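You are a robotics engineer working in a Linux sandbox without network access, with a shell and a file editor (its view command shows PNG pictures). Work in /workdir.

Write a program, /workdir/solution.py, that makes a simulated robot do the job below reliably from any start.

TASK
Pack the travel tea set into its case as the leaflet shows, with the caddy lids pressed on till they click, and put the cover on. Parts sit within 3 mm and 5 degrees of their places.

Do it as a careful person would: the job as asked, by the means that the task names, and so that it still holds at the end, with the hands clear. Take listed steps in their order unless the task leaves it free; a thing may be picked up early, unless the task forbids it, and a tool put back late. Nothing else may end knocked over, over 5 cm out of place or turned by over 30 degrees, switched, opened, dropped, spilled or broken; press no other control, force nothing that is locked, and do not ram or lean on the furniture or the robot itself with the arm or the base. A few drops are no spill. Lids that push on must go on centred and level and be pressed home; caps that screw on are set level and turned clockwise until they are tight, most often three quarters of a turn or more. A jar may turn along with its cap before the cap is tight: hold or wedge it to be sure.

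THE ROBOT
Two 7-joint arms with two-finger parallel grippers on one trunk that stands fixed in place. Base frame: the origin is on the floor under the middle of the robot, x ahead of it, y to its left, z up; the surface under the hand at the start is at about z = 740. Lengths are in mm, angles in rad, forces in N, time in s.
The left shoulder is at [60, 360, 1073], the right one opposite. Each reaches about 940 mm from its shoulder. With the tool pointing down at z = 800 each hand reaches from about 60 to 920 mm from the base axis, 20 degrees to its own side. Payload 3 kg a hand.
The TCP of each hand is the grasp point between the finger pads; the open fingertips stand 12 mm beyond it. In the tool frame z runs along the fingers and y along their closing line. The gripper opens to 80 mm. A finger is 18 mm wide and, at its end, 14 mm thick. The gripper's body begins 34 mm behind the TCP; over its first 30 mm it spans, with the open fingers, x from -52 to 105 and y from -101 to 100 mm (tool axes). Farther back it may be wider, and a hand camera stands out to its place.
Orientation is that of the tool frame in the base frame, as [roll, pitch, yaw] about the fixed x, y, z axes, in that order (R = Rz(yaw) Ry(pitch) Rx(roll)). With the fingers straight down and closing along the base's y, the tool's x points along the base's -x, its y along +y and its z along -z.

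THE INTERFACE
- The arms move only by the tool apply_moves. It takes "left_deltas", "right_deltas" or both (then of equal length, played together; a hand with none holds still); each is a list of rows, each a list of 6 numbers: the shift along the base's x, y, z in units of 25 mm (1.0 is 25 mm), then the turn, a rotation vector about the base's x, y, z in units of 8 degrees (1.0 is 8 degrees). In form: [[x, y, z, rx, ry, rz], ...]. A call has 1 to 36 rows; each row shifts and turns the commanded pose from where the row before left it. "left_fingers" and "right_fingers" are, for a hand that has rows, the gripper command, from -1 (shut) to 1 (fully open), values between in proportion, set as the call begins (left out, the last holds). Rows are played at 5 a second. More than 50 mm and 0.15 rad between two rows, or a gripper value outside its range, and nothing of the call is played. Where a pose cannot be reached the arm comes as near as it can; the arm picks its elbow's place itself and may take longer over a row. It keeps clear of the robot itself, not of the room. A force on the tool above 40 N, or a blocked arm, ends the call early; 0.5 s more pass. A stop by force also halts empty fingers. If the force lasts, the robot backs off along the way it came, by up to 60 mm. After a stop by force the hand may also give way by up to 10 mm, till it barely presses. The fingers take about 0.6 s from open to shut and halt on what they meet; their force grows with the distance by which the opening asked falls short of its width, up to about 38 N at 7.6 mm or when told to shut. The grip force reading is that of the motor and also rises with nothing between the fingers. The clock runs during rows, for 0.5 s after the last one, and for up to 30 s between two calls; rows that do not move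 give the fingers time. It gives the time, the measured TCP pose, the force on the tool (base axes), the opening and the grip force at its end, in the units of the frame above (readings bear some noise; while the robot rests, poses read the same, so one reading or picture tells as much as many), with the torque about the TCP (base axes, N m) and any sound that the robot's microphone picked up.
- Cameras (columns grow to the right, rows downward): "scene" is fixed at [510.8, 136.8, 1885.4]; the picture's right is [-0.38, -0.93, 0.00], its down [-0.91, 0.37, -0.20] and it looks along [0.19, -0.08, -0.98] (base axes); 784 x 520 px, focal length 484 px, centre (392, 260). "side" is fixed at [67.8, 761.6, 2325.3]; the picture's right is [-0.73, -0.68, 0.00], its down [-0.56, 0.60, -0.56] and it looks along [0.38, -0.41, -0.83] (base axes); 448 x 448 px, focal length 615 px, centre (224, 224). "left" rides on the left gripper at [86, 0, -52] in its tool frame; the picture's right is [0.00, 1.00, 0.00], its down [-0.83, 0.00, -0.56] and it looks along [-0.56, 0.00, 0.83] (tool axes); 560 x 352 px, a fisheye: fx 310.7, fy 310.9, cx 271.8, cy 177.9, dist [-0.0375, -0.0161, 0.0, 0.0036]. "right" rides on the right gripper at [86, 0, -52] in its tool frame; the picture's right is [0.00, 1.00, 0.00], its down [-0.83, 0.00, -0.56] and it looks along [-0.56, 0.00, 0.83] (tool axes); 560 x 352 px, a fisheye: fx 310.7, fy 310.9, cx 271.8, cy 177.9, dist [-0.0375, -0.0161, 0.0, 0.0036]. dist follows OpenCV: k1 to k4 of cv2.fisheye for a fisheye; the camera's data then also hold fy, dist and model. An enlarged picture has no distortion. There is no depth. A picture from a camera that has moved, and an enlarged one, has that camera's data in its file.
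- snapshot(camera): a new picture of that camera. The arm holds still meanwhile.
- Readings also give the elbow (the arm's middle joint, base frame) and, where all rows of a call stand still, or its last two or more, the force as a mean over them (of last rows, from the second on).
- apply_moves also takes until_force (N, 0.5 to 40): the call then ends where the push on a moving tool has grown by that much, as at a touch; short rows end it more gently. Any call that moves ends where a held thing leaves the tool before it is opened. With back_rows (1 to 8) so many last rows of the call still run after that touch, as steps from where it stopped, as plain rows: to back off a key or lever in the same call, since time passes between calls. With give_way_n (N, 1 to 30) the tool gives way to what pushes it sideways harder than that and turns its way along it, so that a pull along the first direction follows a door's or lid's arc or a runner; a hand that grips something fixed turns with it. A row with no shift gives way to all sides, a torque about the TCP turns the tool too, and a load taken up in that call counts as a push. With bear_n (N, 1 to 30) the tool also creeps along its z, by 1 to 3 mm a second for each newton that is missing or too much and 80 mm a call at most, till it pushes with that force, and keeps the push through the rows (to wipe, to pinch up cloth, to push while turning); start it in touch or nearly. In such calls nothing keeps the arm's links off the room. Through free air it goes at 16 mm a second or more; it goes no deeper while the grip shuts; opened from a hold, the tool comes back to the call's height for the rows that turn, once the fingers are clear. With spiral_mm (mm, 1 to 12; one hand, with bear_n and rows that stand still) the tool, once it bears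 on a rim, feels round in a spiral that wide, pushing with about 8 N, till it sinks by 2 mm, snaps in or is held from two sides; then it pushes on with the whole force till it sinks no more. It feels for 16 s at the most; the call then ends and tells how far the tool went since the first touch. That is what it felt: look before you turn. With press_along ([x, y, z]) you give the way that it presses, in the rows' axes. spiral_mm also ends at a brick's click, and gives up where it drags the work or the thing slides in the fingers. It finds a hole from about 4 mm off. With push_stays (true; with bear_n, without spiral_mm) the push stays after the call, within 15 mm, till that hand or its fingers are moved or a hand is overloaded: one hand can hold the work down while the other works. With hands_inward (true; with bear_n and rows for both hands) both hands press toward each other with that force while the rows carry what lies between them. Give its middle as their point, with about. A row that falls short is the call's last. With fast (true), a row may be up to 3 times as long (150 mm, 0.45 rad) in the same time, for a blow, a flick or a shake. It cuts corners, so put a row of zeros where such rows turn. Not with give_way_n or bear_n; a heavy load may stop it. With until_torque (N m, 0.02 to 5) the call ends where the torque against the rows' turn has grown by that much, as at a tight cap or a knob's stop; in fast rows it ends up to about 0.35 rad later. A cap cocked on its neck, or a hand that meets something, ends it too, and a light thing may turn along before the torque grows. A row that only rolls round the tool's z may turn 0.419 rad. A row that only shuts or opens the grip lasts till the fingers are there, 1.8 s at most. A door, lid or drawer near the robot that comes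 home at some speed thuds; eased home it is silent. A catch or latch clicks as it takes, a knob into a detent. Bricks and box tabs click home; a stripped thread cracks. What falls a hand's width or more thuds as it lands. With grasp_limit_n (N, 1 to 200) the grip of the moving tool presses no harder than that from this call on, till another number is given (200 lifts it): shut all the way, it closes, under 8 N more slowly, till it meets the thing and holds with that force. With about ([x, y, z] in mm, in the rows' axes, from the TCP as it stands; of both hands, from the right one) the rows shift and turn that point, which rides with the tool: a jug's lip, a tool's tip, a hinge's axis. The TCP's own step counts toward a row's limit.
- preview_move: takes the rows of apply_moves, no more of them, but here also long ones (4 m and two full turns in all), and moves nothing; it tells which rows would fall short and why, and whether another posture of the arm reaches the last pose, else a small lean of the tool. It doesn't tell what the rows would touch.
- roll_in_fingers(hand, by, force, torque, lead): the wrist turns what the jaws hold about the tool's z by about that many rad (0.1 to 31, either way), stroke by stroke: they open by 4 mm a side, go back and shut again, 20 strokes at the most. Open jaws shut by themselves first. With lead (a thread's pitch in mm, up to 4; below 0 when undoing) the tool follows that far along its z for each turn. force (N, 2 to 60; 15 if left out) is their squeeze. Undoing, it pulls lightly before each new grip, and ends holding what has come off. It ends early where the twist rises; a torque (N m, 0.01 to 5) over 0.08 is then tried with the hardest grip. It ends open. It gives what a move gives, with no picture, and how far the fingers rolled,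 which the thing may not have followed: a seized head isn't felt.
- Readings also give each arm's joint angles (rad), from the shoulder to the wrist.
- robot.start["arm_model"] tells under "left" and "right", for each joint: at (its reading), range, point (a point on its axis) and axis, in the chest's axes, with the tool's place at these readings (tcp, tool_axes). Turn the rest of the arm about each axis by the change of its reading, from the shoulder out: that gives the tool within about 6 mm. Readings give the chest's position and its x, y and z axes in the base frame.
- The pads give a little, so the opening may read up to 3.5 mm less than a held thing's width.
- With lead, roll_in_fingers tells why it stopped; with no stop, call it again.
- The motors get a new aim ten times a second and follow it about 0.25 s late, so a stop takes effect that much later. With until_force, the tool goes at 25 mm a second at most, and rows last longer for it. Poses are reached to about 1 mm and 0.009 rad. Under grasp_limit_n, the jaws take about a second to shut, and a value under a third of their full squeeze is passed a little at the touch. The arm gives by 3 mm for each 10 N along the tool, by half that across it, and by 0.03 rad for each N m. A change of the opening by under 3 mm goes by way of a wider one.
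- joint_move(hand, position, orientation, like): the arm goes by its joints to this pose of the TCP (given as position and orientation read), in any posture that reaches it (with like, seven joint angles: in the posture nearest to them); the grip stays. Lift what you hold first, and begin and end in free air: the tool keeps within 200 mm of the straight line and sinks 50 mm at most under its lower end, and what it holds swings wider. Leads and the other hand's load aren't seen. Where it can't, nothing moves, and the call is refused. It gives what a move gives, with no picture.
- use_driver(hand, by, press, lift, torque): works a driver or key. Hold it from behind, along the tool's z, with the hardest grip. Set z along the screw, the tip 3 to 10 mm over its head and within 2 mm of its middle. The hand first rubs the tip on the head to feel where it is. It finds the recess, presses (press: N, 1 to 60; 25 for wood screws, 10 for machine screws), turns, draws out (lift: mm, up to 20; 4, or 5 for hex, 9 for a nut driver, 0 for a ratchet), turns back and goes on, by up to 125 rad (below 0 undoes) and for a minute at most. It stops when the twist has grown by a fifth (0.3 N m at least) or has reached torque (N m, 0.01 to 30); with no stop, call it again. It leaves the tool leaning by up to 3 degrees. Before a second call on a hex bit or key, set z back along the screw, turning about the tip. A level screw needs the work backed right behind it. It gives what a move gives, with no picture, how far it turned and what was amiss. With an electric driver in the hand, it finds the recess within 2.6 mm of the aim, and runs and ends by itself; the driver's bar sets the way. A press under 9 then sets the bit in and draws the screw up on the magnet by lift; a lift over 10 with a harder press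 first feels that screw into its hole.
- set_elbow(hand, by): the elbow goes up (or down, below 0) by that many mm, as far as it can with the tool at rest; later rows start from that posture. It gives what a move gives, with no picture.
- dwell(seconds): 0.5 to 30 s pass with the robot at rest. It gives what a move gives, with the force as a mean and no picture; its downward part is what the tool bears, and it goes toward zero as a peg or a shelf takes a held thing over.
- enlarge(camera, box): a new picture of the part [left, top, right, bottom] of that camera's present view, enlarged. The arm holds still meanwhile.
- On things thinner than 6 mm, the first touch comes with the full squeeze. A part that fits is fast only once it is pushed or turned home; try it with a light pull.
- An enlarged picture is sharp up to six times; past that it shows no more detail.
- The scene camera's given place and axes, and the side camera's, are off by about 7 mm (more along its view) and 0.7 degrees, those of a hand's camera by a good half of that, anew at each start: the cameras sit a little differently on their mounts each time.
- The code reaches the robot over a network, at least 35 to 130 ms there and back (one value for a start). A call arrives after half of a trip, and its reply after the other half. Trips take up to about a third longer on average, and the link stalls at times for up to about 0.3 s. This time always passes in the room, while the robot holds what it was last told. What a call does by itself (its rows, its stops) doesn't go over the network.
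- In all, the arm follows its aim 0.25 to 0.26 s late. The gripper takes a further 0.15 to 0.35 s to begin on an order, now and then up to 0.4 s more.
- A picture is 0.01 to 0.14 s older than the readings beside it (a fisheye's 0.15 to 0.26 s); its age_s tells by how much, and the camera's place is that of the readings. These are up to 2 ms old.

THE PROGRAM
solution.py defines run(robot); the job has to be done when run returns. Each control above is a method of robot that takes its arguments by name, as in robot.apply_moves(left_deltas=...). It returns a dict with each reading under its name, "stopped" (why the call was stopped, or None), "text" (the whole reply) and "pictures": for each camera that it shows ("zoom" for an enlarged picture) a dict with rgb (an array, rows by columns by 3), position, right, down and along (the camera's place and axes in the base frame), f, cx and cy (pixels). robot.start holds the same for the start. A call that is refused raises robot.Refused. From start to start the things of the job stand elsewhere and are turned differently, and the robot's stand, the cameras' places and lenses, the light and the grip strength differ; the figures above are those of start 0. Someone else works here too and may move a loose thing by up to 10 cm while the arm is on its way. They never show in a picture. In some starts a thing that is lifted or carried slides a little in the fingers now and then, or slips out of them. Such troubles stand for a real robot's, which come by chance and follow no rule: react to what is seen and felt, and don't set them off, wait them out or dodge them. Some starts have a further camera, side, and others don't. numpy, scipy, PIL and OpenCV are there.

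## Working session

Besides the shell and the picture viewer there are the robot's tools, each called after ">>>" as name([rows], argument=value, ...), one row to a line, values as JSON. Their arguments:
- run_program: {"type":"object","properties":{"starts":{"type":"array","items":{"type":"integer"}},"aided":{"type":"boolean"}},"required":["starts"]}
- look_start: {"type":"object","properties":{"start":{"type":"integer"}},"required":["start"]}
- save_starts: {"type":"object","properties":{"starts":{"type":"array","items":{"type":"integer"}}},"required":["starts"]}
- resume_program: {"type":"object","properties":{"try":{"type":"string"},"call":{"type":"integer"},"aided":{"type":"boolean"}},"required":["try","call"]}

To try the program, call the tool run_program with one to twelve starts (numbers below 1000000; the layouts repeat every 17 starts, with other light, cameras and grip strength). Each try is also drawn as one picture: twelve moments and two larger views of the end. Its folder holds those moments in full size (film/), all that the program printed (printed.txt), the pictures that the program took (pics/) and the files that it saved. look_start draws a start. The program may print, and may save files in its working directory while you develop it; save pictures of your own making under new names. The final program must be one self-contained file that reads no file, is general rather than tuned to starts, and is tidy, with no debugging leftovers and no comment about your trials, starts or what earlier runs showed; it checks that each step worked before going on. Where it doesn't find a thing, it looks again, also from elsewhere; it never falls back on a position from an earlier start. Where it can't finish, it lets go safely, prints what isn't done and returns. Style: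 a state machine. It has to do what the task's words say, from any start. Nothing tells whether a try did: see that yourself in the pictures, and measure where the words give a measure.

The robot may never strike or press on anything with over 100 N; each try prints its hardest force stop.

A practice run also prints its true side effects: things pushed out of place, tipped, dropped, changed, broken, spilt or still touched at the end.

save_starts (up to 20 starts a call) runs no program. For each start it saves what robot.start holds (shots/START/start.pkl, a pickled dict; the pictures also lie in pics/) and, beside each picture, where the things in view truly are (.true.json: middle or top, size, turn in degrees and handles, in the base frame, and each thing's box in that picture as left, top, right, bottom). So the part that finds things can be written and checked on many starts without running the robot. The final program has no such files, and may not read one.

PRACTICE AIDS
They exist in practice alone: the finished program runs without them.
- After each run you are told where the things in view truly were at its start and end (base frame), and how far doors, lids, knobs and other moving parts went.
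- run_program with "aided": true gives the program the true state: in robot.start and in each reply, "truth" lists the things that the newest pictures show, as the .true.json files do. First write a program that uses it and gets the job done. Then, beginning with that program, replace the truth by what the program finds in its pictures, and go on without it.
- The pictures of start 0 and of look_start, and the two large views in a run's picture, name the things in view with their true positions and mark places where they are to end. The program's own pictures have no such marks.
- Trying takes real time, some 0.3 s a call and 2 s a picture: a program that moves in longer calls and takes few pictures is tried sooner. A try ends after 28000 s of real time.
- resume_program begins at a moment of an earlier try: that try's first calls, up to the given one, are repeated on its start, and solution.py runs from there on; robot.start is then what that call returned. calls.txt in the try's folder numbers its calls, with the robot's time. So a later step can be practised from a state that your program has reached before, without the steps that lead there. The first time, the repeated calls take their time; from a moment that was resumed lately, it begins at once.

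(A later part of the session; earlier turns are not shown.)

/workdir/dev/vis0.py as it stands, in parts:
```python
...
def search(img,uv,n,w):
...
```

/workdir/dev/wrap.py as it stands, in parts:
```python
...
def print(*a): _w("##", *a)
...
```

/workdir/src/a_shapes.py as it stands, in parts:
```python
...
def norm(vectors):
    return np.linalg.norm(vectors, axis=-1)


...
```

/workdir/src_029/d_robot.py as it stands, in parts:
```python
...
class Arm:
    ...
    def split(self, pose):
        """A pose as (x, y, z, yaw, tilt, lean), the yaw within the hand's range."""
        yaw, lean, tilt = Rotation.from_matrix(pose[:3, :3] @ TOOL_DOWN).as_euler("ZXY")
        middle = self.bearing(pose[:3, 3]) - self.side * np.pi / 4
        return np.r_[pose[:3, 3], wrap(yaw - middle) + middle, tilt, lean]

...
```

```bash
cd /workdir && cat src/d_robot.py
```

```text
# ---------------------------------------------------------------- the robot

TOOL_DOWN = np.diag([-1.0, 1.0, -1.0])
CAMERA_PLACE = np.array([86.0, 0.0, -52.0])     # in the tool frame
CAMERA_AXIS = np.array([-0.5624, 0.0, 0.8269])
FULL_OPENING = 80.0
HIGH = 910.0        # at this height of the TCP the hand clears everything on the table
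ROW_UNITS = np.repeat([25.0, 8 * DEG], 3)
ELBOW_UP = [0.0, 0.0, 0.0, 2.2, 0.0, 0.9, 0.0]      # joint angles


class Trouble(Exception):
    """Something did not go as planned; the job takes stock and tries again."""


def tool_axes(yaw, tilt=0.0, lean=0.0):
    """Fingers down, tilted about their closing line (above 0: the camera rises), then that line leaned and turned."""
    angles = np.stack(np.broadcast_arrays(yaw, lean, tilt), -1)
    return Rotation.from_euler("ZXY", angles.reshape(-1, 3)).as_matrix().reshape(*angles.shape, 3) @ TOOL_DOWN


class Arm:
    """One arm: its readings, its reach and its moves."""
    UPPER_ARM, FOREARM, FOREARM_BEND, WRIST_OFFSET, HAND_LENGTH = 326.6, 392.8, 0.2116, 88.0, 207.0

    def __init__(self, rig, name):
        self.rig, self.name, self.side = rig, name, 1 if name == "left" else -1
        self.shoulder = np.add(rig.start["chest position"], rig.start["arm_model"][name]["point"][0])
        self.home = make_pose(self.shoulder + (350, self.side * 70, -40), TOOL_DOWN)
        self.ready = make_pose(self.shoulder + (640, 0, -70), TOOL_DOWN)

    def reading(self, what):
        return self.rig.readings[f"{self.name}_{what}"]

    @property
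    def pose(self):
        return make_pose(self.reading("position"), Rotation.from_euler("xyz", self.reading("orientation")).as_matrix())

    @property
    def width(self):
        return self.reading("width")

    @property
    def twisted(self):
        """Whether the elbow has strayed far from over the line from shoulder to wrist."""
        return abs(self.reading("joint angles")[2]) > 1.3

    def is_near(self, pose, slack):
        return norm(difference(pose, self.pose) / np.repeat([slack, slack / 75], 3)) < 1

    def bearing(self, position):
        return np.arctan2(position[..., 1] - self.shoulder[1], position[..., 0] - self.shoulder[0])

    def wrist(self, poses):
        """For tool poses, with the elbow up: the wrist's middle, and the direction from there to the tool's axis."""
        flange = poses[..., :3, 3] - self.HAND_LENGTH * poses[..., :3, 2]
        outward = unit(np.cross(poses[..., :3, 2], np.cross(UP, flange - self.shoulder)))
        return flange - self.WRIST_OFFSET * outward, outward

    def posture(self, poses):
        """For tool poses, with the elbow up: the reach to spare, the sine of the wrist's bend and the hand's turn.

        The turn is that of the last joint: 0 with the camera toward the shoulder.
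        """
        wrist, outward = self.wrist(poses)
        line = wrist - self.shoulder
        span = norm(line)
        cosine = (span ** 2 + self.FOREARM ** 2 - self.UPPER_ARM ** 2) / (2 * span * self.FOREARM)
        slope = np.arcsin(line[..., 2] / span) - np.arccos(np.clip(cosine, -1, 1)) - self.FOREARM_BEND
        forearm = unit(line * (1, 1, 0)) * np.cos(slope)[..., None] + UP * np.sin(slope)[..., None]
        turn = np.arctan2(-self.side * (outward * poses[..., :3, 1]).sum(-1), -(outward * poses[..., :3, 0]).sum(-1))
        spare = self.UPPER_ARM + self.FOREARM - span
        return spare, (forearm * outward).sum(-1), wrap(turn + np.pi / 4) - np.pi / 4

    def reaches(self, poses, spare=2.0):
        left, bend, turn = self.posture(poses)
        return (left > spare) & (left < 400) & (bend > -0.15) & (turn > -202 * DEG) & (turn < 105 * DEG)

    def split(self, pose):
        """A pose as (x, y, z, yaw, tilt, lean), the yaw within the hand's range."""
        yaw, lean, tilt = Rotation.from_matrix(pose[:3, :3] @ TOOL_DOWN).as_euler("ZXY")
        middle = self.bearing(pose[:3, 3]) - self.side * np.pi / 4
        return np.r_[pose[:3, 3], wrap(yaw - middle) + middle, tilt, lean]

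    def between(self, first, last, shares):
        a, b = self.split(first), self.split(last)
        return np.array([make_pose(x[:3], tool_axes(*x[3:])) for x in a + np.outer(shares, b - a)])

    def drawn_in(self, pose, radius):
        outward = (pose[:3, 3] - self.shoulder) * (1, 1, 0)
        return shifted(pose, -unit(outward) * max(norm(outward) - radius, 0))

    def way(self, first, last, wide_load=False):
        """The stops from first to last and the poses on the way.

        The hand is drawn in first if it cannot turn far out, or if its load would sweep the back of the table.
        """
        for radius in (2000, 780, 740, 700, 660, 620)[wide_load:]:
            stops = [first, self.drawn_in(first, radius), self.drawn_in(last, radius), last]
            poses = np.vstack([self.between(a, b, np.linspace(0, 1, 30)) for a, b in zip(stops, stops[1:])])
            spare = self.posture(poses)[0]
            if spare.min() > min(spare[0], spare[-1], 10) - 1:
                break
        return stops, poses

    def route(self, stops, stride):
        """Poses, one a row, through the stops; the steps are shorter near each stop."""
        poses = [self.pose]
        for stop in stops:
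            change = self.split(stop) - self.split(poses[-1])
            if len(poses) > 1 and not change.round(2).any():
                continue
            count = int(1.3 * max(norm(change[:3]) / stride, abs(change[3:]).sum() / 0.14)) + 1
            shares = np.arange(1, count + 1) / count
            poses += list(self.between(poses[-1], stop, shares - 0.28 * np.sin(2 * np.pi * shares) / (2 * np.pi)))
        return poses

    def apply(self, rows, opening=None, **options):
        if opening is not None:
            options[f"{self.name}_fingers"] = float(np.clip(2 * opening / FULL_OPENING - 1, -1, 1))
        return self.rig.call("apply_moves", **{f"{self.name}_deltas": np.round(rows, 5).tolist()}, **options)

    def play(self, stops, stride=46.0, rest=1, **options):
        """Goes through the stops. Returns why a touch stopped the arm early, or None."""
        poses = self.route(stops, stride)
        poses += poses[-1:] * rest
        for first in range(0, len(poses) - 1, 36):
            leg = poses[first:first + 37]
            stopped = self.apply([difference(b, a) / ROW_UNITS for a, b in zip(leg, leg[1:])], **options)["stopped"]
            if stopped:
                return stopped
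            if not self.is_near(leg[-1], 30):
                raise Trouble(f"the {self.name} arm fell short of where it was sent")
        return None

    def move(self, *stops, slack=6.0, **options):
        """Goes through the stops in free air."""
        for way in (stops, stops[-1:]):
            stopped = self.play(way, **options)
            if stopped:
                raise Trouble(f"the {self.name} arm {stopped}")
            if self.is_near(stops[-1], slack):
                return
        raise Trouble(f"the {self.name} arm did not get where it was sent")

    def swing(self, target, **options):
        """Goes to about the target, high over the table, with the fingers open."""
        self.leave_home()
        stops = self.way(shifted(self.pose, UP * max(HIGH - self.pose[2, 3], 0)), target)[0]
        self.move(*stops, slack=30.0, opening=FULL_OPENING, **options)

    def by_joints(self, pose):
        """For the way between home and ready: the upper arm passes the vertical, where rows may flip the shoulder."""
        self.rig.call("joint_move", hand=self.name, position=pose[:3, 3].tolist(), like=ELBOW_UP,
                      orientation=Rotation.from_matrix(pose[:3, :3]).as_euler("xyz").tolist())

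    def leave_home(self):
        if self.is_near(self.home, 30):
            self.by_joints(self.ready)

    def park(self):
        """Goes home, out of the scene camera's view of the table."""
        if not self.is_near(self.home, 30):
            self.swing(self.ready, rest=0)
            self.by_joints(self.home)

    def trim(self, target, point=np.zeros(3), tolerance=0.5, turn=0.9 * DEG, tries=4):
        """Brings a point of the tool's frame to where the target has it. A turn smaller than the given one is left."""
        for _ in range(tries):
            miss = carry(target, point) - carry(self.pose, point)
            if norm(difference(target, self.pose)[3:]) > turn:
                self.move(target)
            elif norm(miss * (1, 1, 0.6)) > tolerance:
                self.move(shifted(self.pose, miss))
            else:
                return

    def grip(self, opening, rows=4, **options):
        self.apply(np.zeros((rows, 6)), opening, **options)

    def viewpoint(self, target, distance, axes):
        """The tool pose from which the camera looks at the target; far out, it looks more aslant than asked."""
        across = unit(np.cross(target - self.shoulder, UP))
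        for slant in np.arange(0, 50, 4) * DEG:
            turned = rot(across * slant) @ axes
            level, sight = target - turned @ CAMERA_PLACE, turned @ CAMERA_AXIS
            pose = make_pose(level - max(distance, (level[2] - HIGH) / min(sight[2], -0.3)) * sight, turned)
            if self.reaches(pose, 15):
                return pose
        return None


def hand_part(block, tool):
    foot = np.r_[(block.low[:2] + block.high[:2]) / 2, block.low[2]]
    return Thing(Kind("hand", "black", [Block(block.low - foot, block.high - foot)]), tool @ make_pose(foot))


class Rig:
    """The robot's arms and cameras."""

    def __init__(self, robot):
        self.robot, self.start, self.readings = robot, robot.start, dict(robot.start)
        self.arms = [Arm(self, "left"), Arm(self, "right")]
        self.mounts = {camera: np.zeros(6) for camera in ("scene", "left", "right")}

    def call(self, control, **arguments):
        reply = getattr(self.robot, control)(**arguments)
        self.readings.update({"heard": None, **reply})
        return reply

    def lens(self, camera):
        """The camera's whole view, from where it is now."""
        data = self.start["pictures"][camera]
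        for arm in self.arms:
            if arm.name == camera:
                axes = Rotation.from_euler("xyz", self.start[f"{camera}_orientation"]).as_matrix()
                moved = arm.pose @ inverse(make_pose(self.start[f"{camera}_position"], axes))
                data = dict(data, position=carry(moved, data["position"]),
                            **{key: moved[:3, :3] @ data[key] for key in ("right", "down", "along")})
        return Lens(data, self.mounts[camera])

    def _enlarge(self, camera, low, high):
        return self.call("enlarge", camera=camera, box=np.r_[low, high].round(1).tolist())["pictures"]["zoom"]

    def look(self, camera, points):
        """An enlarged picture of the part of the camera's view that holds the points."""
        lens = self.lens(camera)
        pixels = np.clip(lens.project(points), 0, lens.size)
        low, high = pixels.min(0) - 4, pixels.max(0) + 4
        half = np.maximum(high - low, 60) / 2
        middle = np.clip((low + high) / 2, np.minimum(half, lens.size / 2), np.maximum(lens.size - half, lens.size / 2))
        data = self._enlarge(camera, np.maximum(middle - half, 0), np.minimum(middle + half, lens.size))
        blockers = [hand_part(block, arm.pose) for arm in self.arms
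                    for block in fingers(arm.width) + (HAND_BODY[:1] if arm.name == camera else HAND_BODY)]
        return View(data, self.mounts[camera], blockers)

    def panorama(self, corners, mm_per_pixel=0.8):
        """The scene camera's view of a flat region, put together from enlarged pictures."""
        lens = self.lens("scene")
        zoom = max(1.0, 1 / (mm_per_pixel * lens.pixels_per_mm(corners.mean(0))))
        outline = lens.project(corners).astype(np.float32)
        low, high = np.maximum(outline.min(0), 0), np.minimum(outline.max(0), lens.size)
        tile = lens.size / zoom
        counts = np.ceil((high - low) / (tile - 2)).astype(int)
        whole = dict(lens.data, f=lens.data["f"] * zoom, cx=(lens.data["cx"] - low[0]) * zoom,
                     cy=(lens.data["cy"] - low[1]) * zoom)
        whole["rgb"] = np.zeros((*np.ceil((high - low) * zoom).astype(int)[::-1], 3), np.uint8)
        for index in np.ndindex(*counts):
            corner = np.minimum(low + (tile - 2) * index, lens.size - tile)
            square = (corner + tile * np.array([(0, 0), (1, 0), (1, 1), (0, 1)])).astype(np.float32)
            if cv2.intersectConvexConvex(square, cv2.convexHull(outline))[0] > 0:
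                data = self._enlarge("scene", corner, corner + tile)
                scale = whole["f"] / data["f"]
                warp = np.array([[scale, 0, whole["cx"] - 0.5 - scale * (data["cx"] - 0.5)],
                                 [0, scale, whole["cy"] - 0.5 - scale * (data["cy"] - 0.5)]])
                cv2.warpAffine(data["rgb"], warp, whole["rgb"].shape[1::-1], whole["rgb"], cv2.INTER_LINEAR,
                               cv2.BORDER_TRANSPARENT)
        return View(whole, self.mounts["scene"])
```

```bash
cd /workdir && grep -l "passed its limit" runs/*/log.txt | while read f; do echo $f $(grep -o "hardest at [0-9]* N" $f | tail -1); grep "passed its limit" $f | cut -c1-200 | head -3; done; ls runs/*/log.txt | wc -l; grep -B2 -A3 -E "^19\b|^ *19[ :.]" runs/031_start150/calls.txt | cut -c1-300 | head -20
```

```text
runs/018_start25/log.txt hardest at 40 N
  c281 t576.9 r n6 d[0. 0. 0.] -> [ 929.4 -281.2  805. ] ytl[  1.  -26.5   0.3] F[ 1.  -1.   2.7] w8.7 g0.1 {'grasp_limit_n': 30.0, 'right_fingers': -1.0} STOP row 1 (right hand): the force on the too
runs/018_start29/log.txt hardest at 40 N
  c274 t519.5 r n6 d[0. 0. 0.] -> [ 940.  -303.4  805.4] ytl[176.8  32.4   0.4] F[-0.4 -0.5  1.4] w21.8 g0.0 {'grasp_limit_n': 30.0, 'right_fingers': -1.0} STOP row 1 (right hand): the force on the to
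runs/025_start101/log.txt hardest at 40 N
  c217 t402.6 r n6 d[0. 0. 0.] -> [ 731.2 -263.9  783.5] ytl[45.3 -8.1 -0.3] F[0.1 0.5 0.4] w43.4 g19.4 {'grasp_limit_n': 20.0, 'right_fingers': -1.0} STOP row 2 (right hand): the force on the tool pa
runs/030_start135/log.txt hardest at 40 N
  c78 t250.6 l n9 d[114.1 -12.7   0. ] -> [920.6 213.1 911.6] ytl[-104.6   -0.2   43.1] F[ 1.  -0.6  0.6] w79.9 g0.1 j[-0.1, 1.1, 0.4] {'left_fingers': 1.0} STOP row 8 (left hand): the force on the to
## locate: the left arm stopped in row 8 (left hand): the force on the tool passed its limit at 40 N (the readings are from after the stop); the commanded pose is now the measured one
runs/031_start150/log.txt hardest at 40 N
  c19 t56.1 l n17 d[ -1.1   1.4 -15.8] -> [642.3  66.5 788.3] ytl[-26.8   0.1  -0.1] F[-0.3 -0.3  0.7] w0.2 g0.1 j[0.3, 0.7, 0.2] {'until_force': 4.0} STOP row 12 (left hand): the force on the tool pa
132
17 51.8 s apply_moves
18 53.3 s apply_moves
19 56.1 s apply_moves
20 71.2 s apply_moves
21 73.4 s joint_move
22 75.8 s joint_move
```

```bash
cd /workdir && cat src/e_plan.py
```

```text
# ---------------------------------------------------------------- planning grasps

class Relief:
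    """The heights of things over the table, widened by a choice of margins."""

    def __init__(self, things, table):
        self.low = WORKSPACE[0] - 100
        self.heights = np.full(np.rint(np.ptp(WORKSPACE, axis=0) + 200).astype(int), table, np.float32)
        for thing in things:
            points = carry(thing.pose, thing.kind.fine_skin)
            cells = np.clip((points[:, :2] - self.low + 0.5).astype(int), 0, np.array(self.heights.shape) - 1)
            np.maximum.at(self.heights, tuple(cells.T), points[:, 2].astype(np.float32))
        self.widened = {}

    def rise(self, poses, points, margin):
        """For each pose, how far it must go up for its points to clear everything."""
        if margin not in self.widened:
            disc = norm(np.moveaxis(np.mgrid[-margin:margin + 1, -margin:margin + 1], 0, -1)) < margin + 0.5
            self.widened[margin] = cv2.dilate(self.heights, disc.astype(np.uint8))
        rows = (make_pose((*-self.low, 0)) @ poses).reshape(-1, 4, 4)[:, :3].swapaxes(0, 1).astype(np.float32)
        columns, rises = np.c_[points, np.ones(len(points))].T.astype(np.float32), np.zeros(rows.shape[1])
        for first in range(0, len(rises), 64):
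            x, y, z = rows[:, first:first + 64] @ columns
            under = cv2.remap(self.widened[margin], y, x, cv2.INTER_NEAREST, borderMode=cv2.BORDER_REPLICATE)
            rises[first:first + 64] = (under - z).max(1)
        return rises.reshape(poses.shape[:-2])


BODY_POINTS = np.vstack([block.skin(14.0) for block in HAND_BODY])
WRIST_POINTS = np.vstack([circle(0, 0, y, 55, 14.0)[0][:, [0, 2, 1]] for y in range(-90, 91, 15)])
MARGINS = {1: 6.0, 2: 3.5, 3: 2.2, 5: 1.0, 8: 0.3, 12: 0.0}      # room beside the fingers, and its cost


def finger_points(opening):
    return np.vstack([block.skin(4.6) for block in fingers(opening)])


def hand_points(opening):
    return np.vstack([finger_points(opening), BODY_POINTS])


class Manner(Enum):
    LIFT = auto()
    TUG = auto()            # pinched, it slides along the table
    HOOK = auto()           # it slides along the table with the fingers spread in its mouth
    DRAG = auto()           # it slides under the fingertips that press on it
    PUSH = auto()           # it slides or rolls ahead of the fingers


def styles(thing, manner):
    """Ways to take hold, as (height of the pads' middle, their offset from the axis, tilt, lean, cost)."""
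    kind, grips = thing.kind, thing.kind.grips
    slants = [(tilt, 0) for tilt in (-26, -20, -14, -8, 0, 8, 14, 20, 26, 32, 38, 44)]
    if kind is COVER:
        slants = [(0, lean) for lean in range(-36, 37, 6)]
    elif thing.toppled:
        band = kind.skin[kind.skin[:, 1] > kind.skin[:, 1].max() - 0.3, 2]
        heights = [(height, 0) for height in np.linspace(band.min(), band.max(), 1 + int(np.ptp(band) / 9))]
        heights += [(band.max() + 4, 2)] + [(band.min() - under, under / 2) for under in (4, 9, 10.5, 12)]
        return np.array([(height, offset, tilt * DEG, 0, cost + (abs(height - kind.height / 2) + abs(offset)) / 15)
                         for height, cost in heights for offset in ((0, -30, 30) if kind.across else (0,))
                         for tilt in range(-175, 180, 10)])
    elif manner is Manner.HOOK:
        radius, height = kind.mouth
        room = np.sqrt(radius ** 2 - 14.5 ** 2) - 8.5
        grips = [(height - 7, share * room, 2 + 2 * share) for share in (0, 0.5, 1)]
        slants = [(tilt, 0) for tilt in (8, 26, 32, 38, 44, 49)]
    return np.array([(tips + 9 * (np.cos(tilt) + abs(np.sin(tilt))), shift, tilt, lean, cost)
                     for tips, offset, cost in grips for tilt, lean in np.array(slants) * DEG
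                     for shift in {offset, -offset}])


def grasps(kind, ways, yaws):
    """Tool poses in a thing's frame, by style and by turn about its axis."""
    tools = [make_pose((offset, 0, height), tool_axes(0.0, tilt, lean)) @ make_pose(-3 * UP)
             for height, offset, tilt, lean, _ in ways]
    return np.array([upright(*kind.hold) @ upright(0, 0, 0, yaw) for yaw in yaws]) @ np.array(tools)[:, None]


def poses_of(positions, axes):
    """An array of poses from arrays of positions and of axes that broadcast together."""
    poses = np.tile(np.eye(4), (*np.broadcast_shapes(positions.shape[:-1], axes.shape[:-2]), 1, 1))
    poses[..., :3, :3], poses[..., :3, 3] = axes, positions
    return poses


@dataclass
class Plan:
    arm: Arm
    thing: Thing
    goal: np.ndarray        # the thing's pose at the end
    grasp: np.ndarray       # the tool's pose in the thing's frame
    opening: float          # of the fingers as they come down
    manner: Manner
    cost: float
    pick: np.ndarray = None     # the tool's pose when it took hold
    attempts: int = 0           # to seat the thing


def cheapest(plans):
    return min(filter(None, plans), key=lambda plan: plan.cost, default=None)


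def least_cost(plans):
    return min((plan.cost for plan in plans), default=np.inf)


class Planner:
    """Chooses the arm and the grasp that take a thing from where it is to a goal."""

    def __init__(self, arms, thing, others, table, manner=Manner.LIFT):
        self.arms, self.thing, self.table, self.manner = arms, thing, table, manner
        self.relief, self.own_relief = Relief(others, table), Relief([thing], table - 100)
        kind, ways = thing.kind, styles(thing, manner)
        width = np.ptp(kind.skin[:, 1]) if thing.toppled else kind.width
        self.opening = 0.0 if manner in (Manner.HOOK, Manner.PUSH) else width + kind.spread
        self.fingers = finger_points(self.opening)
        self.yaws = np.arange(0, 360, 180 if kind.across else 7.5) * DEG
        self.grasps, self.prices = grasps(kind, ways, self.yaws), ways[:, -1]
        self.usable = manner is Manner.HOOK or self.passes_thing(thing.pose @ self.grasps)
        self.picks = self.rate(thing.pose, True)

    def passes_thing(self, poses):
        """Whether the hand can come down to the tool poses without meeting the thing itself."""
        return self.own_relief.rise(poses, hand_points(self.opening + 4), 3) < -0.3

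    def rate_tools(self, arm, poses, wanted):
        """The cost of each wanted pose of the tool, and the room beside the fingers there."""
        possible = wanted & (poses[..., 2, 2] < -0.39)
        for lift in (0, 60):
            possible[possible] = arm.reaches(make_pose(UP * lift) @ poses[possible])
        possible[possible] = self.relief.rise(poses[possible], BODY_POINTS, 10) < -4
        wrists = arm.wrist(poses[possible])[0]
        wrists = poses_of(wrists, rot(np.outer(arm.bearing(wrists), UP)).reshape(-1, 3, 3))
        possible[possible] = self.relief.rise(wrists, WRIST_POINTS, 10) < -8
        room, cost = np.zeros(possible.shape), np.full(possible.shape, np.inf)
        for margin, price in MARGINS.items():
            possible[possible] = self.relief.rise(poses[possible], self.fingers, margin) < -1
            room[possible], cost[possible] = margin, price
        tools = poses[room > 0]
        spare, bend, turn = arm.posture(tools)
        strain = 4 * np.exp(-spare / 8) + np.exp((0.1 - bend) / 0.2) + ((turn + 0.6) / 2.2) ** 2
        slant = (np.arccos(np.minimum(-tools[:, 2, 2], 1)) / (31 * DEG)) ** 2
        cost[room > 0] += strain + slant + 40 * tools[:, 2, 1] ** 2 * (self.thing.kind is not COVER)
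        return cost, room

    def rate(self, pose, wanted):
        """For each arm, the ratings of the wanted grasps on the thing at that pose."""
        return {arm: self.rate_tools(arm, pose @ self.grasps, wanted & self.usable) for arm in self.arms}

    def plan(self, arm, goal, grasp, room, cost):
        wider = np.clip(2 * room - 4, 0, 9) if self.manner in (Manner.LIFT, Manner.TUG) else 0
        return Plan(arm, self.thing, goal, grasp, min(self.opening + wider, FULL_OPENING), self.manner, cost)

    def akin(self, ratings):
        """The grasps that hold the thing like one of those rated possible."""
        possible = np.any([np.isfinite(cost) for cost, _ in ratings.values()], 0)
        return possible if self.thing.kind.period == 2 * np.pi else possible.any(1, keepdims=True)

    def way_is_free(self, arm, start, goal, grasp, room=8):
        if self.manner is Manner.LIFT:
            return arm.reaches(arm.way(shifted(start @ grasp, UP * 60), shifted(goal @ grasp, UP * 60))[1], 0.0).all()
        path = arm.between(start @ grasp, goal @ grasp, np.linspace(0, 1, 16))
        skin = carry(inverse(grasp), self.thing.kind.skin + UP * 3)
        margin = next((margin for margin in (8, 5, 2) if self.relief.rise(path[0], skin, margin) < 0), 0)
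        return (arm.reaches(path).all() and self.relief.rise(path[1:], skin, margin).max() < 0
                and self.relief.rise(path, hand_points(self.opening), int(min(room, 8))).max() < -3)

    def link(self, start, picks, goal, places):
        """The cheapest plan from start to goal with the rated grasps, or None."""
        kind, plans = self.thing.kind, []
        spins = self.yaws[:, None] - self.yaws
        allowed = np.abs(wrap(spins, kind.period)) < 0.01 if kind.period else np.ones(spins.shape, bool)
        for arm in self.arms:
            (pick, room), (place, _) = picks[arm], places[arm]
            rows = np.flatnonzero(np.isfinite(pick.min(1) + place.min(1)))
            first, last = (arm.posture(pose @ self.grasps[rows])[2] for pose in (start, goal))
            costs = self.prices[rows, None, None] + pick[rows, :, None] + place[rows, None]
            costs = np.where(allowed, costs + 0.4 * abs(first[:, :, None] - last[:, None]), np.inf)
            for row, i, j in zip(*np.unravel_index(np.argsort(costs, None)[:30], costs.shape)):
                grasp, end = self.grasps[rows[row], i], goal @ upright(0, 0, 0, spins[j, i])
                if np.isfinite(costs[row, i, j]) and self.way_is_free(arm, start, end, grasp):
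                    plans.append(self.plan(arm, end, grasp, room[rows[row], i], costs[row, i, j]))
                    break
        return cheapest(plans)

    def direct(self, goal):
        return self.link(self.thing.pose, self.picks, goal, self.rate(goal, self.akin(self.picks)))

    def by_way_of(self, spots, goal, later):
        """The first leg of a way to the goal on which the thing is put down at one of the spots, or None.

        later is the planner for the second leg.
        """
        places, ways = later.rate(goal, True), []
        if not (self.akin(self.picks).any() and later.akin(places).any()):
            return None
        for spot in islice((spot for spot in spots if self.relief.rise(spot, self.thing.kind.skin, 12) < 1), 600):
            first = self.direct(spot)
            second = first and later.link(spot, later.rate(spot, later.akin(places)), goal, places)
            if second:
                first.cost += second.cost
                ways.append(first)
                if len(ways) == 16:
                    break
        return cheapest(ways)

    def righting(self, places):
        """The move that does most to stand a fallen thing up: it is set on its edge at one of the places, and settles.

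        Where the hand needs the room, it is let go a little over the table. If it will still lie then, its top shall
        point to the shoulder, for the next move.
        """
        kind, plans, places = self.thing.kind, [], np.vstack([places, places + UP * 10])
        yaws, tilts = (grid.ravel() * DEG for grid in np.mgrid[0:360:30, -48:64:6])
        for arm, (pick, room) in self.picks.items():
            prices = self.prices + pick.min(1)
            for style in sorted(np.flatnonzero(prices < 14), key=prices.__getitem__):
                grasp = self.grasps[style, pick[style].argmin()]
                axes = tool_axes(yaws, tilts) @ grasp[:3, :3].T
                leans = np.arccos(np.clip(axes[:, 2, 2], -1, 1)) / DEG
                rests = kind.resting[np.minimum(leans + 12, 180).astype(int)]
                level = axes[:, :, 2] * (1, 1, 0)
                lowest = (axes[:, 2] @ kind.skin.T).min(1, keepdims=True)
                goals = poses_of(places[:, None] - level * kind.height / 2 - lowest * UP, axes)
                facing = unit(arm.shoulder - places) @ unit(level).T
                costs = prices[style] + rests / 5 + abs(leans - rests) / 20 + (rests > 0) * (14 - 4 * facing)
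                costs += (places[:, 2:] - self.table) / 2
                costs += self.rate_tools(arm, goals @ grasp, costs < least_cost(plans))[0]
                best = np.unravel_index(costs.argmin(), costs.shape)
                if costs[best] < least_cost(plans) and self.way_is_free(arm, self.thing.pose, goals[best], grasp):
                    plans.append(self.plan(arm, goals[best], grasp, room[style, pick[style].argmin()], costs[best]))
        return cheapest(plans)

    def push(self, crowding):
        """The push with shut fingers that does most to lessen the crowding, a cost of where the thing's middle is."""
        thing, plans = self.thing, []
        gaps, heights, yaws, tilts = (grid.ravel() for grid in np.meshgrid(
            range(24, 76, 4), (self.table + 17, thing.middle[2] + 11), range(0, 360, 30), range(-26, 43, 13)))
        for way in heading(np.arange(0, 360, 15) * DEG):
            gains = {far: crowding(thing.middle) - crowding(thing.middle + far * way) for far in (35, 60, 85)}
            if max(gains.values()) < 0.3:
                continue
            behind = thing.middle * (1, 1, 0) - np.outer(gaps, way) + np.outer(heights, UP)
            tools = poses_of(behind, tool_axes(yaws * DEG, tilts * DEG))
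            usable = self.passes_thing(tools)
            for arm in self.arms:
                costs, room = self.rate_tools(arm, tools, usable)
                best = (costs + gaps / 8).argmin()
                for far, gain in gains.items():
                    goal, grasp = shifted(thing.pose, far * way), inverse(thing.pose) @ tools[best]
                    cost = costs[best] - 2 * gain if gain > 0.3 else np.inf
                    if cost < least_cost(plans) and self.way_is_free(arm, thing.pose, goal, grasp, room[best]):
                        plans.append(self.plan(arm, goal, grasp, room[best], cost))
        return cheapest(plans)
```

```bash
cd /workdir && cat > tmp/chk.py <<'E'
"""end truth, one start a line: start | case x y yaw | teapot x y yaw | infuser | lid | pitcher x y yaw | strainer | 6 cups | red | blue | scoop x y yaw | cover x y yaw"""
import sys, numpy as np
NAMES="teapot infuser lid pitcher strainer c c c c c c red blue scoop cover".split()
P=dict(teapot=[(-66,50)],infuser=[(-66,50)],lid=[(-66,50)],pitcher=[(34,50)],strainer=[(34,50)],c=[(-98,-56),(-32,-56),(34,-56)],red=[(103,50)],blue=[(103,-50)],scoop=[(-30,-5)],cover=[(0,0)])
for line in open(sys.argv[1]):
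    f=[np.array(x.split(),float) for x in line.split("|")]; s=int(f[0][0]); case=f[1]; items=f[2:]
    # the case's turn is rounded: refine it within the rounding by the parts
    def errs(yaw):
        a=np.radians(yaw); R=np.array([[np.cos(a),-np.sin(a)],[np.sin(a),np.cos(a)]])
        return [min(((R.T@(it[:2]-case[:2])-p) for p in P[n]),key=np.linalg.norm) for n,it in zip(NAMES,items)]
    yaw=min(case[2]+np.linspace(-.5,.5,11),key=lambda y:sum((e**2).sum() for n,e in zip(NAMES,errs(y)) if n not in("teapot",)))
    e=errs(yaw); d=[np.linalg.norm(x) for x in e]
    turn=[abs((it[2]-case[2]+90)%180-90) for it in items if len(it)>2]
    print(s," ".join(f"{n[:3]}{x:.1f}" for n,x in zip(NAMES,d)),"| worst %.1f mm, %d deg"%(max(d),max(turn)), "teapot",e[0].round(1))
E
cat > tmp/t031.txt <<'E'
145|751 -62 -84|794 10 -84|794 9|795 8|804 -91 -84|805 -92|686 30|698 -101|692 -37|693 -36|686 30|698 -103|812 -159|712 -170|742 -32 96|750 -63 -84
146|783 -74 -91|835 -9 -90|836 -9|836 -9|833 -110 -91|833 -110|730 25|726 -106|729 24|728 -42|727 -105|728 -42|830 -179|729 -176|778 -45 89|782 -75 -92
147|763 -64 -91|816 2 -92|816 1|817 0|813 -100 -93|812 -100|710 35|708 -31|709 34|706 -98|707 -98|708 -31|810 -170|711 -165|759 -34 88|763 -64 -91
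148|757 -61 -94|812 2 -93|812 2|812 3|805 -98 -94|805 -98|708 42|703 -27|703 -27|699 -92|699 -90|708 40|801 -167|701 -159|754 -31 86|757 -61 -94
149|723 -63 -82|763 10 -82|763 11|763 10|777 -89 -82|778 -89|655 26|664 -40|654 27|664 -41|672 -105|673 -105|787 -157|689 -171|715 -33 98|722 -64 -82
150|727 -53 -87|775 16 -88|775 16|774 16|780 -84 -88|779 -84|667 41|669 -23|667 42|673 -89|673 -90|670 -24|782 -152|683 -157|722 -23 93|727 -54 -87
151|786 -64 -94|840 0 -96|840 0|841 -1|833 -100 -94|833 -101|738 38|733 -28|737 38|727 -95|728 -94|733 -28|828 -169|730 -164|782 -34 86|786 -65 -94
152|784 -54 -94|838 9 -93|839 8|838 9|832 -92 -94|832 -92|731 -18|725 -83|731 -19|735 47|726 -83|736 48|827 -160|728 -154|781 -24 -94|784 -55 -94
153|787 -55 -91|839 11 -88|839 10|840 10|836 -90 -91|836 -91|733 43|732 -23|732 -23|731 -90|730 -89|733 44|835 -160|735 -156|782 -26 90|786 -56 -91
154|741 -70 -90|792 -2 -89|793 -3|793 -3|792 -105 -90|791 -105|686 28|685 -103|686 28|686 -38|686 -104|686 -38|792 -173|692 -172|737 -39 90|740 -70 -90
155|770 -52 -88|820 16 -88|821 16|820 16|822 -85 -90|821 -85|712 43|714 -23|714 -23|715 -88|715 -89|712 44|822 -153|724 -156|765 -23 92|770 -53 -88
156|768 -65 -96|826 -3 -97|827 -5|827 -5|814 -105 -96|814 -104|724 37|709 -91|717 -27|717 -27|710 -92|724 37|807 -172|708 -162|767 -35 84|768 -65 -96
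E
python tmp/chk.py tmp/t031.txt; for s in $(seq 145 156); do echo $s $(grep -E "^## (teapot|infuser|teapot lid) \[" runs/031_start$s/log.txt | cut -c4- | tr '\n' ';'); done; grep -h "^## inspect" runs/031_start1*/log.txt | cut -c1-220
```

```text
145 tea1.3 inf0.3 lid1.2 pit0.3 str1.5 c0.6 c0.9 c1.2 c1.0 c0.6 c1.7 red0.9 blu0.6 sco1.2 cov1.4 | worst 1.7 mm, 0 deg teapot [-1.3  0.1]
146 tea0.4 inf1.3 lid1.3 pit1.1 str1.1 c0.6 c0.5 c1.5 c1.5 c1.8 c1.5 red0.8 blu1.4 sco1.4 cov1.4 | worst 1.8 mm, 1 deg teapot [-0.3  0.3]
147 tea1.9 inf1.3 lid2.4 pit1.1 str0.7 c0.6 c0.5 c1.5 c1.5 c1.7 c0.5 red1.8 blu0.9 sco0.2 cov0.0 | worst 2.4 mm, 2 deg teapot [-1.4  1.3]
148 tea0.9 inf0.9 lid1.6 pit0.3 str0.3 c1.7 c1.6 c1.6 c0.7 c1.3 c0.7 red0.8 blu1.7 sco0.3 cov0.0 | worst 1.7 mm, 1 deg teapot [-0.4  0.8]
149 tea0.5 inf1.5 lid0.5 pit0.6 str0.7 c1.6 c1.2 c1.2 c1.9 c0.6 c0.6 red0.8 blu1.3 sco1.6 cov1.4 | worst 1.9 mm, 0 deg teapot [-0.5  0.1]
150 tea1.4 inf1.4 lid0.7 pit1.5 str0.7 c1.4 c0.9 c0.7 c0.7 c0.4 c0.5 red1.4 blu1.6 sco1.5 cov1.0 | worst 1.6 mm, 1 deg teapot [-0.6  1.3]
151 tea1.6 inf1.6 lid0.8 pit1.4 str0.7 c1.3 c0.7 c0.5 c1.2 c0.2 c0.7 red1.5 blu1.1 sco1.1 cov1.0 | worst 1.6 mm, 2 deg teapot [-1.5 -0.5]
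152 tea0.8 inf0.6 lid0.8 pit0.8 str0.8 c0.7 c1.3 c1.0 c0.7 c1.0 c1.1 red0.4 blu1.3 sco0.3 cov1.0 | worst 1.3 mm, 1 deg teapot [-0.6 -0.5]
153 tea1.2 inf0.7 lid1.7 pit0.3 str1.1 c1.1 c1.1 c1.1 c2.2 c1.1 c0.1 red1.1 blu1.0 sco1.2 cov1.4 | worst 2.2 mm, 3 deg teapot [-1.   0.7]
154 tea2.3 inf2.1 lid2.1 pit1.4 str0.8 c0.7 c0.8 c0.7 c0.9 c1.1 c0.9 red1.4 blu1.6 sco1.3 cov1.0 | worst 2.3 mm, 1 deg teapot [-2.2  0.8]
155 tea2.0 inf2.9 lid2.0 pit1.1 str0.4 c1.6 c1.7 c1.7 c0.5 c1.4 c0.8 red1.0 blu1.2 sco1.2 cov1.0 | worst 2.9 mm, 2 deg teapot [-0.6  1.9]
156 tea2.3 inf1.9 lid1.9 pit0.6 str0.5 c1.8 c1.5 c1.0 c1.0 c1.6 c1.8 red1.4 blu1.4 sco0.7 cov0.0 | worst 2.3 mm, 1 deg teapot [-2.2  0.6]
145 teapot [-1.1 0.2 0. ] 0.0 -0.2 m0.81 ;infuser [-0.7 -0.1 0. ] 0.0 120.1 m0.88 ;teapot lid [0.6 0.5 0. ] 0.0 97.4 m0.66 ;
146 teapot [-0.1 0.2 -0. ] 0.0 1.4 m0.83 ;infuser [-0.5 1. 0. ] 0.0 120.1 m0.85 ;teapot lid [-1.1 1. 0. ] 0.0 60.1 m0.84 ;
147 teapot [-0.8 1.6 0. ] 0.0 -0.2 m0.85 ;infuser [-1.4 0.9 0. ] 0.0 127.8 m0.89 ;teapot lid [-1.7 2.1 0. ] 0.0 97.2 m0.81 CORRECT;teapot lid [-0. 1.8 0. ] 0.0 97.6 m0.74 ;
148 teapot [0.3 0.2 0. ] 0.0 0.9 m0.86 ;infuser [-0.3 0.1 0. ] 0.0 127.8 m0.87 ;teapot lid [-1.2 0.2 0. ] 0.0 75.0 m0.83 ;
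149 teapot [-0.1 -0.2 0. ] 0.0 0.1 m0.81 ;infuser [-1. -0.1 -0. ] 0.0 52.4 m0.88 ;teapot lid [-0.3 0. -0. ] 0.0 104.8 m0.78 ;
150 teapot [-0.4 -0. 0. ] 0.0 -0.4 m0.77 ;infuser [-0.5 2.1 0. ] 0.0 127.7 m0.88 ;teapot lid [-1. 0. 0.] 0.0 112.3 m0.85 ;
151 teapot [-0.2 -0.9 0. ] 0.0 -1.4 m0.83 ;infuser [-1. 0.6 0. ] 0.0 120.0 m0.82 ;teapot lid [-0.2 1.2 0. ] 0.0 82.3 m0.82 ;
152 teapot [-0.2 0.1 0. ] 0.0 0.9 m0.74 ;infuser [-0.1 0.7 -0. ] 0.0 120.0 m0.80 ;teapot lid [-0.4 -0.1 0. ] 0.0 74.9 m0.85 ;
153 teapot [-0.3 1.5 0. ] 0.0 1.4 m0.89 ;infuser [0.2 1.2 0. ] 0.0 97.4 m0.78 ;teapot lid [-0.5 1.7 0. ] 0.0 67.4 m0.84 ;
154 teapot [-1.1 -0. 0. ] 0.0 -0.1 m0.87 ;infuser [-1. 1.6 0. ] 0.0 119.9 m0.84 ;teapot lid [-0.5 1.5 0. ] 0.0 104.9 m0.83 ;
155 teapot [-0.8 1.7 0. ] 0.0 0.5 m0.81 ;infuser [-0.2 1.7 0. ] 0.0 119.9 m0.88 ;teapot lid [-1. 1.8 0. ] 0.0 82.6 m0.84 ;
156 teapot [-1. 0.7 0. ] 0.0 -0.6 m0.73 ;infuser [-0.2 2. 0. ] 0.0 127.5 m0.86 ;teapot lid [-0.9 1.9 -0. ] 0.0 97.5 m0.53 ;teapot lid [1. 1.6 0. ] 0.0 97.4 m0.59 ;
## inspect True ['scoop 0.56', 'upper cup 0.29', 'upper cup 0.42', 'upper cup 0.61', 'lid of th 0.51', 'lid of th 0.17', 'strainer 0.42', 'teapot li 0.22']
## inspect True ['scoop 0.23', 'upper cup 0.41', 'upper cup 0.30', 'upper cup 0.56', 'lid of th 0.31', 'lid of th 0.17', 'strainer 0.24', 'teapot li 0.52']
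## inspect True ['scoop 0.21', 'upper cup 0.28', 'upper cup 0.29', 'upper cup 0.42', 'lid of th 0.40', 'lid of th 0.20', 'strainer 0.07', 'teapot li 0.67']
## inspect True ['scoop 0.23', 'upper cup 0.16', 'upper cup 0.36', 'upper cup 0.20', 'lid of th 0.46', 'lid of th 0.26', 'strainer 0.24', 'teapot li 0.37']
## inspect True ['scoop 0.37', 'upper cup 0.11', 'upper cup 0.65', 'upper cup 0.41', 'lid of th 0.53', 'lid of th 0.38', 'strainer 0.28', 'teapot li 0.22']
## inspect True ['scoop 0.25', 'upper cup 0.37', 'upper cup 0.22', 'upper cup 0.03', 'lid of th 0.57', 'lid of th 0.54', 'strainer 0.27', 'teapot li 0.38']
## inspect True ['scoop 0.42', 'upper cup 0.10', 'upper cup 0.39', 'upper cup 0.07', 'lid of th 0.43', 'lid of th 0.46', 'strainer 0.18', 'teapot li 0.35']
## inspect True ['scoop 0.15', 'upper cup 0.39', 'upper cup 0.41', 'upper cup 0.36', 'lid of th 0.35', 'lid of th 0.29', 'strainer 0.13', 'teapot li 0.12']
## inspect True ['scoop 0.20', 'upper cup 0.24', 'upper cup 0.12', 'upper cup 0.54', 'lid of th 0.47', 'lid of th 0.16', 'strainer 0.15', 'teapot li 0.53']
## inspect True ['scoop 0.39', 'upper cup 0.20', 'upper cup 0.45', 'upper cup 0.25', 'lid of th 0.22', 'lid of th 0.67', 'strainer 0.50', 'teapot li 0.55']
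## inspect True ['scoop 0.32', 'upper cup 0.14', 'upper cup 0.32', 'upper cup 0.48', 'lid of th 0.41', 'lid of th 0.44', 'strainer 0.10', 'teapot li 0.72']
## inspect False ['scoop 0.26', 'upper cup 0.57', 'upper cup 0.40', 'upper cup 0.28', 'lid of th 0.36', 'lid of th 0.31', 'strainer 0.17', 'infuser 0.72']
## inspect True ['scoop 0.27', 'upper cup 0.59', 'upper cup 0.39', 'upper cup 0.26', 'lid of th 0.40', 'lid of th 0.29', 'strainer 0.21', 'teapot li 0.70']
```

```bash
cd /workdir && for n in teapot infuser "teapot lid" pitcher strainer "upper cup ." "lower cup ." "red caddy" "blue caddy" "lid of the .* caddy" scoop cover; do grep -h -E "^## $n \[" runs/02[89]_*/log.txt runs/031_*/log.txt | python -c "
import sys,re,numpy as np
a=np.array([[float(x) for x in re.search(r'\[(.*?)\]',l).group(1).split()] for l in sys.stdin]); d=np.linalg.norm(a,axis=1)
print('$n',len(a),'mean',a.mean(0).round(2),'sd',a.std(0).round(2),'>1.8:',(d>1.8).sum(),'>2.4:',(d>2.4).sum(),'max',d.max().round(1))"; done; awk '/^CARRY teapot$/,/^## teapot \[/' runs/031_start155/log.txt | cut -c1-230;  awk '/^CARRY teapot$/,/^## teapot \[/' runs/031_start147/log.txt | cut -c1-230
```

```text
teapot 35 mean [-0.33  0.51  0.  ] sd [0.56 0.67 0.  ] >1.8: 1 >2.4: 0 max 1.9
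infuser 37 mean [-0.49  0.91  0.  ] sd [0.59 0.73 0.  ] >1.8: 7 >2.4: 2 max 3.1
teapot lid 41 mean [-0.61  1.22  0.  ] sd [0.79 0.72 0.  ] >1.8: 15 >2.4: 3 max 4.5
pitcher 37 mean [-0.05  0.45  0.  ] sd [0.61 0.68 0.  ] >1.8: 1 >2.4: 0 max 1.8
strainer 35 mean [-0.05  0.42  0.  ] sd [0.6  0.61 0.  ] >1.8: 1 >2.4: 0 max 2.2
upper cup . 112 mean [0.3  0.65 0.  ] sd [0.75 0.7  0.  ] >1.8: 12 >2.4: 4 max 3.0
lower cup . 108 mean [0.1  0.22 0.  ] sd [0.76 0.63 0.  ] >1.8: 0 >2.4: 0 max 1.6
red caddy 35 mean [-0.1   0.41  0.  ] sd [0.69 0.54 0.  ] >1.8: 0 >2.4: 0 max 1.5
blue caddy 35 mean [-0.29  0.54  0.  ] sd [0.64 0.66 0.  ] >1.8: 2 >2.4: 0 max 2.0
lid of the .* caddy 70 mean [-0.38  0.64  0.  ] sd [0.76 0.68 0.  ] >1.8: 3 >2.4: 0 max 2.2
scoop 36 mean [-0.01  0.18  0.  ] sd [0.54 0.5  0.  ] >1.8: 0 >2.4: 0 max 1.4
cover 35 mean [0.21 0.24 0.  ] sd [0.53 0.66 0.  ] >1.8: 1 >2.4: 0 max 1.8
CARRY teapot
  c261 t523.6 r n22 d[-67.4 299.5  44.5] -> [814.7  14.9 824.9] ytl[ 39.1 -20.3   0.4] F[ 0.  -0.6 -0.7] w63.6 g33.2 j[0.3, 1.2, 0.2]   
  f070_carry_teapot c262 HELD m0.76 at[816.2  16.  785.1] yaw-88.94 lean0.5 moved[ 0.2  0.4 -0.3] [ 0.2 -0.2 -0.6]
  f071_carry_case c262 ok=True m0.87 at[770.6 -52.6 740.4] yaw-88.22 lean0.0 moved[ 0.2  0.  -0. ] [-0.  0.  0.]
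SEAT teapot
  c263 t527.5 r n3 d[  2.4  -0.8 -18. ] -> [818.9  14.6 807.1] ytl[ 39.7 -19.8  -0.1] F[ 0.5  0.3 -0.2] w63.6 g32.7 j[0.4, 1.2, 0.2] {'until_force': 8.0}  
  c264 t528.5 r n2 d[-1.9 -0.4 -0.2] -> [817.4  14.6 807.1] ytl[ 39.7 -19.8  -0.1] F[ 0.3  0.  -0.8] w63.6 g32.8 j[0.4, 1.2, 0.2]   
  c265 t529.5 r n2 d[-0.4 -0.4 -0.2] -> [816.5  13.8 806.6] ytl[ 39.7 -19.8  -0.1] F[-0.5  0.5 -0.7] w63.6 g33.0 j[0.4, 1.2, 0.2]   
  c266 t530.5 r n2 d[0.5 0.4 0.3] -> [816.4  13.8 806.5] ytl[ 39.7 -19.8  -0.1] F[-0.6  0.1 -1.1] w63.6 g33.2 j[0.4, 1.2, 0.2]   
  c267 t531.5 r n2 d[0.6 0.4 0.4] -> [818.   14.  807.2] ytl[ 39.7 -19.8  -0.1] F[-0.6 -0.1 -1. ] w63.6 g32.8 j[0.4, 1.2, 0.2]   
  c268 t532.8 r n4 d[  0.    0.  -11.4] -> [818.7  14.4 798. ] ytl[ 39.7 -19.8  -0.1] F[-0.5  0.1 -0.5] w63.6 g33.4 j[0.4, 1.2, 0.2] {'until_force': 6.0} STOP row 4 (right hand): the force on the tool changed by as much as w 
RELEASE teapot
  c269 t534.6 r n4 d[0. 0. 0.] -> [818.7  14.4 798. ] ytl[ 39.7 -19.8  -0.1] F[ 0.  -0.5  0.1] w69.1 g0.1 j[0.4, 1.2, 0.2] {'right_fingers': 0.73}  
  c270 t536.3 r n6 d[ 0.   0.  55.6] -> [818.9  14.7 854. ] ytl[ 39.7 -19.8  -0.1] F[-1.4  1.   0. ] w69.1 g0.0 j[0.3, 1.1, 0.2]   
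VERIFY teapot
  f072_verify_case c271 ok=True m0.67 at[770.4 -53.4 740.4] yaw-88.29 lean0.0 moved[-0.2 -0.8 -0. ] [-0.   0.  -0.1]
  f073_verify_teapot c271 ok=True m0.81 at[820.1  14.9 758.4] yaw-87.76 lean0.0 moved[ 1.6 -0.  -0. ] [-0.   0.   0.5]
## teapot [-0.8  1.7  0. ] 0.0 0.5 m0.81 
CARRY teapot
  c295 t597.6 r n22 d[-94.  309.5  46.7] -> [812.1  -0.8 826.1] ytl[ 35.6 -20.1  -0. ] F[-0.2  0.4 -1.2] w63.6 g32.8 j[0.3, 1.1, 0.2]   
  f072_carry_teapot c296 HELD m0.73 at[813.9  -0.5 786.2] yaw-91.40 lean0.3 moved[ 0.3 -0.2 -0. ] [ 0.1 -0.2  0.5]
  f073_carry_case c296 ok=True m0.92 at[763.  -64.7 740.3] yaw-91.71 lean0.0 moved[-0.1 -0.1 -0. ] [-0.   0.  -0.1]
SEAT teapot
  c297 t601.9 r n3 d[  1.3   0.3 -19.3] -> [814.3  -1.2 807.6] ytl[ 35.6 -19.9   0.5] F[ 0.4 -0.7 -0.9] w63.6 g32.5 j[0.3, 1.2, 0.2] {'until_force': 8.0}  
  c298 t602.9 r n2 d[-0.8  0.5 -0.8] -> [813.9  -1.  807.3] ytl[ 35.7 -19.9   0.5] F[ 0.3 -0.3 -1.1] w63.6 g33.0 j[0.3, 1.2, 0.2]   
  c299 t603.9 r n2 d[-0.4  0.3 -0.5] -> [813.8  -1.  807.2] ytl[ 35.6 -19.9   0.5] F[ 0.5  0.2 -0.4] w63.6 g32.6 j[0.3, 1.2, 0.2]   
  c300 t605.5 r n4 d[  0.    0.  -11.5] -> [814.8  -0.  798.1] ytl[ 35.6 -20.1   0.2] F[ 0.3 -1.1 -0.6] w63.6 g32.9 j[0.3, 1.2, 0.2] {'until_force': 6.0} STOP row 4 (right hand): the force on the tool changed by as much as w 
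RELEASE teapot
  c301 t607.1 r n4 d[0. 0. 0.] -> [814.8  -0.  798. ] ytl[ 35.6 -20.1   0.2] F[-0.1 -0.1  0.5] w69.5 g0.1 j[0.3, 1.2, 0.2] {'right_fingers': 0.73}  
  c302 t608.9 r n6 d[ 0.   0.  55.5] -> [815.2  -0.3 853.4] ytl[ 35.6 -20.1   0.2] F[-0.4 -0.1 -0.9] w69.5 g0.1 j[0.3, 1.1, 0.2]   
VERIFY teapot
  f074_verify_case c303 ok=True m0.81 at[762.9 -64.6 740.3] yaw-91.63 lean0.0 moved[-0.1  0.  -0. ] [-0.   0.   0.1]
  f075_verify_teapot c303 ok=True m0.85 at[816.4   0.7 758.3] yaw-91.82 lean0.0 moved[1.4 0.9 0. ] [ 0.   0.  -0.1]
## teapot [-0.8  1.6  0. ] 0.0 -0.2 m0.85 
```

```bash
cd /workdir && cat >> tmp/chk.py <<'E'
    ALL=globals().setdefault("ALL",[]); ALL.append(e)
if len(sys.argv)>2:
    A=np.array(ALL)
    for i,n in enumerate(NAMES): print(n,A[:,i].mean(0).round(2),A[:,i].std(0).round(2))
E
python tmp/chk.py tmp/t031.txt 1 | tail -15
# drift of the hand during the last lowering, per kind
cat > tmp/drift.py <<'E'
import re,glob,numpy as np,collections
D=collections.defaultdict(list)
for f in glob.glob('/workdir/runs/02[89]_*/log.txt')+glob.glob('/workdir/runs/031_*/log.txt'):
    L=open(f).read().split('\n'); name=None
    for i,l in enumerate(L):
        if l.startswith('SEAT '): name=l[5:].strip(); P=[]
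        elif l.startswith('RELEASE') and name:
            if len(P)>=2 and name: D[re.sub(r' \d','',name)].append(np.r_[P[-1][0]-P[-2][0],len(P)]) if "6.0" in P[-1][1] else None
            name=None
        elif name and l.startswith('  c'):
            m=re.search(r'-> \[(.*?)\]',l); P.append((np.array(m.group(1).split(),float),l))
for k,v in D.items(): v=np.array(v); print(k,len(v),v.mean(0).round(2),v.std(0).round(2))
E
python tmp/drift.py
```

```text
teapot [-1.04  0.57] [0.63 0.69]
infuser [-0.56  1.02] [0.54 0.87]
lid [-0.39  1.08] [0.61 0.82]
pitcher [0.13 0.42] [0.6  0.66]
strainer [0.32 0.24] [0.61 0.42]
c [0.33 0.68] [0.88 0.35]
c [-0.02  0.1 ] [0.98 0.55]
c [0.65 0.32] [0.81 0.52]
c [0.77 0.35] [0.76 0.51]
c [-0.    0.39] [0.96 0.57]
c [0.49 0.43] [0.64 0.48]
red [-0.19  0.14] [0.9  0.68]
blue [-0.37  0.64] [0.77 0.72]
scoop [0.14 0.18] [0.69 0.84]
cover [ 0.65 -0.43] [0.46 0.52]Traceback (most recent call last):
  File "/workdir/tmp/drift.py", line 11, in <module>
    m=re.search(r'-> \[(.*?)\]',l); P.append((np.array(m.group(1).split(),float),l))
                                                       ^^^^^^^
AttributeError: 'NoneType' object has no attribute 'group'
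```

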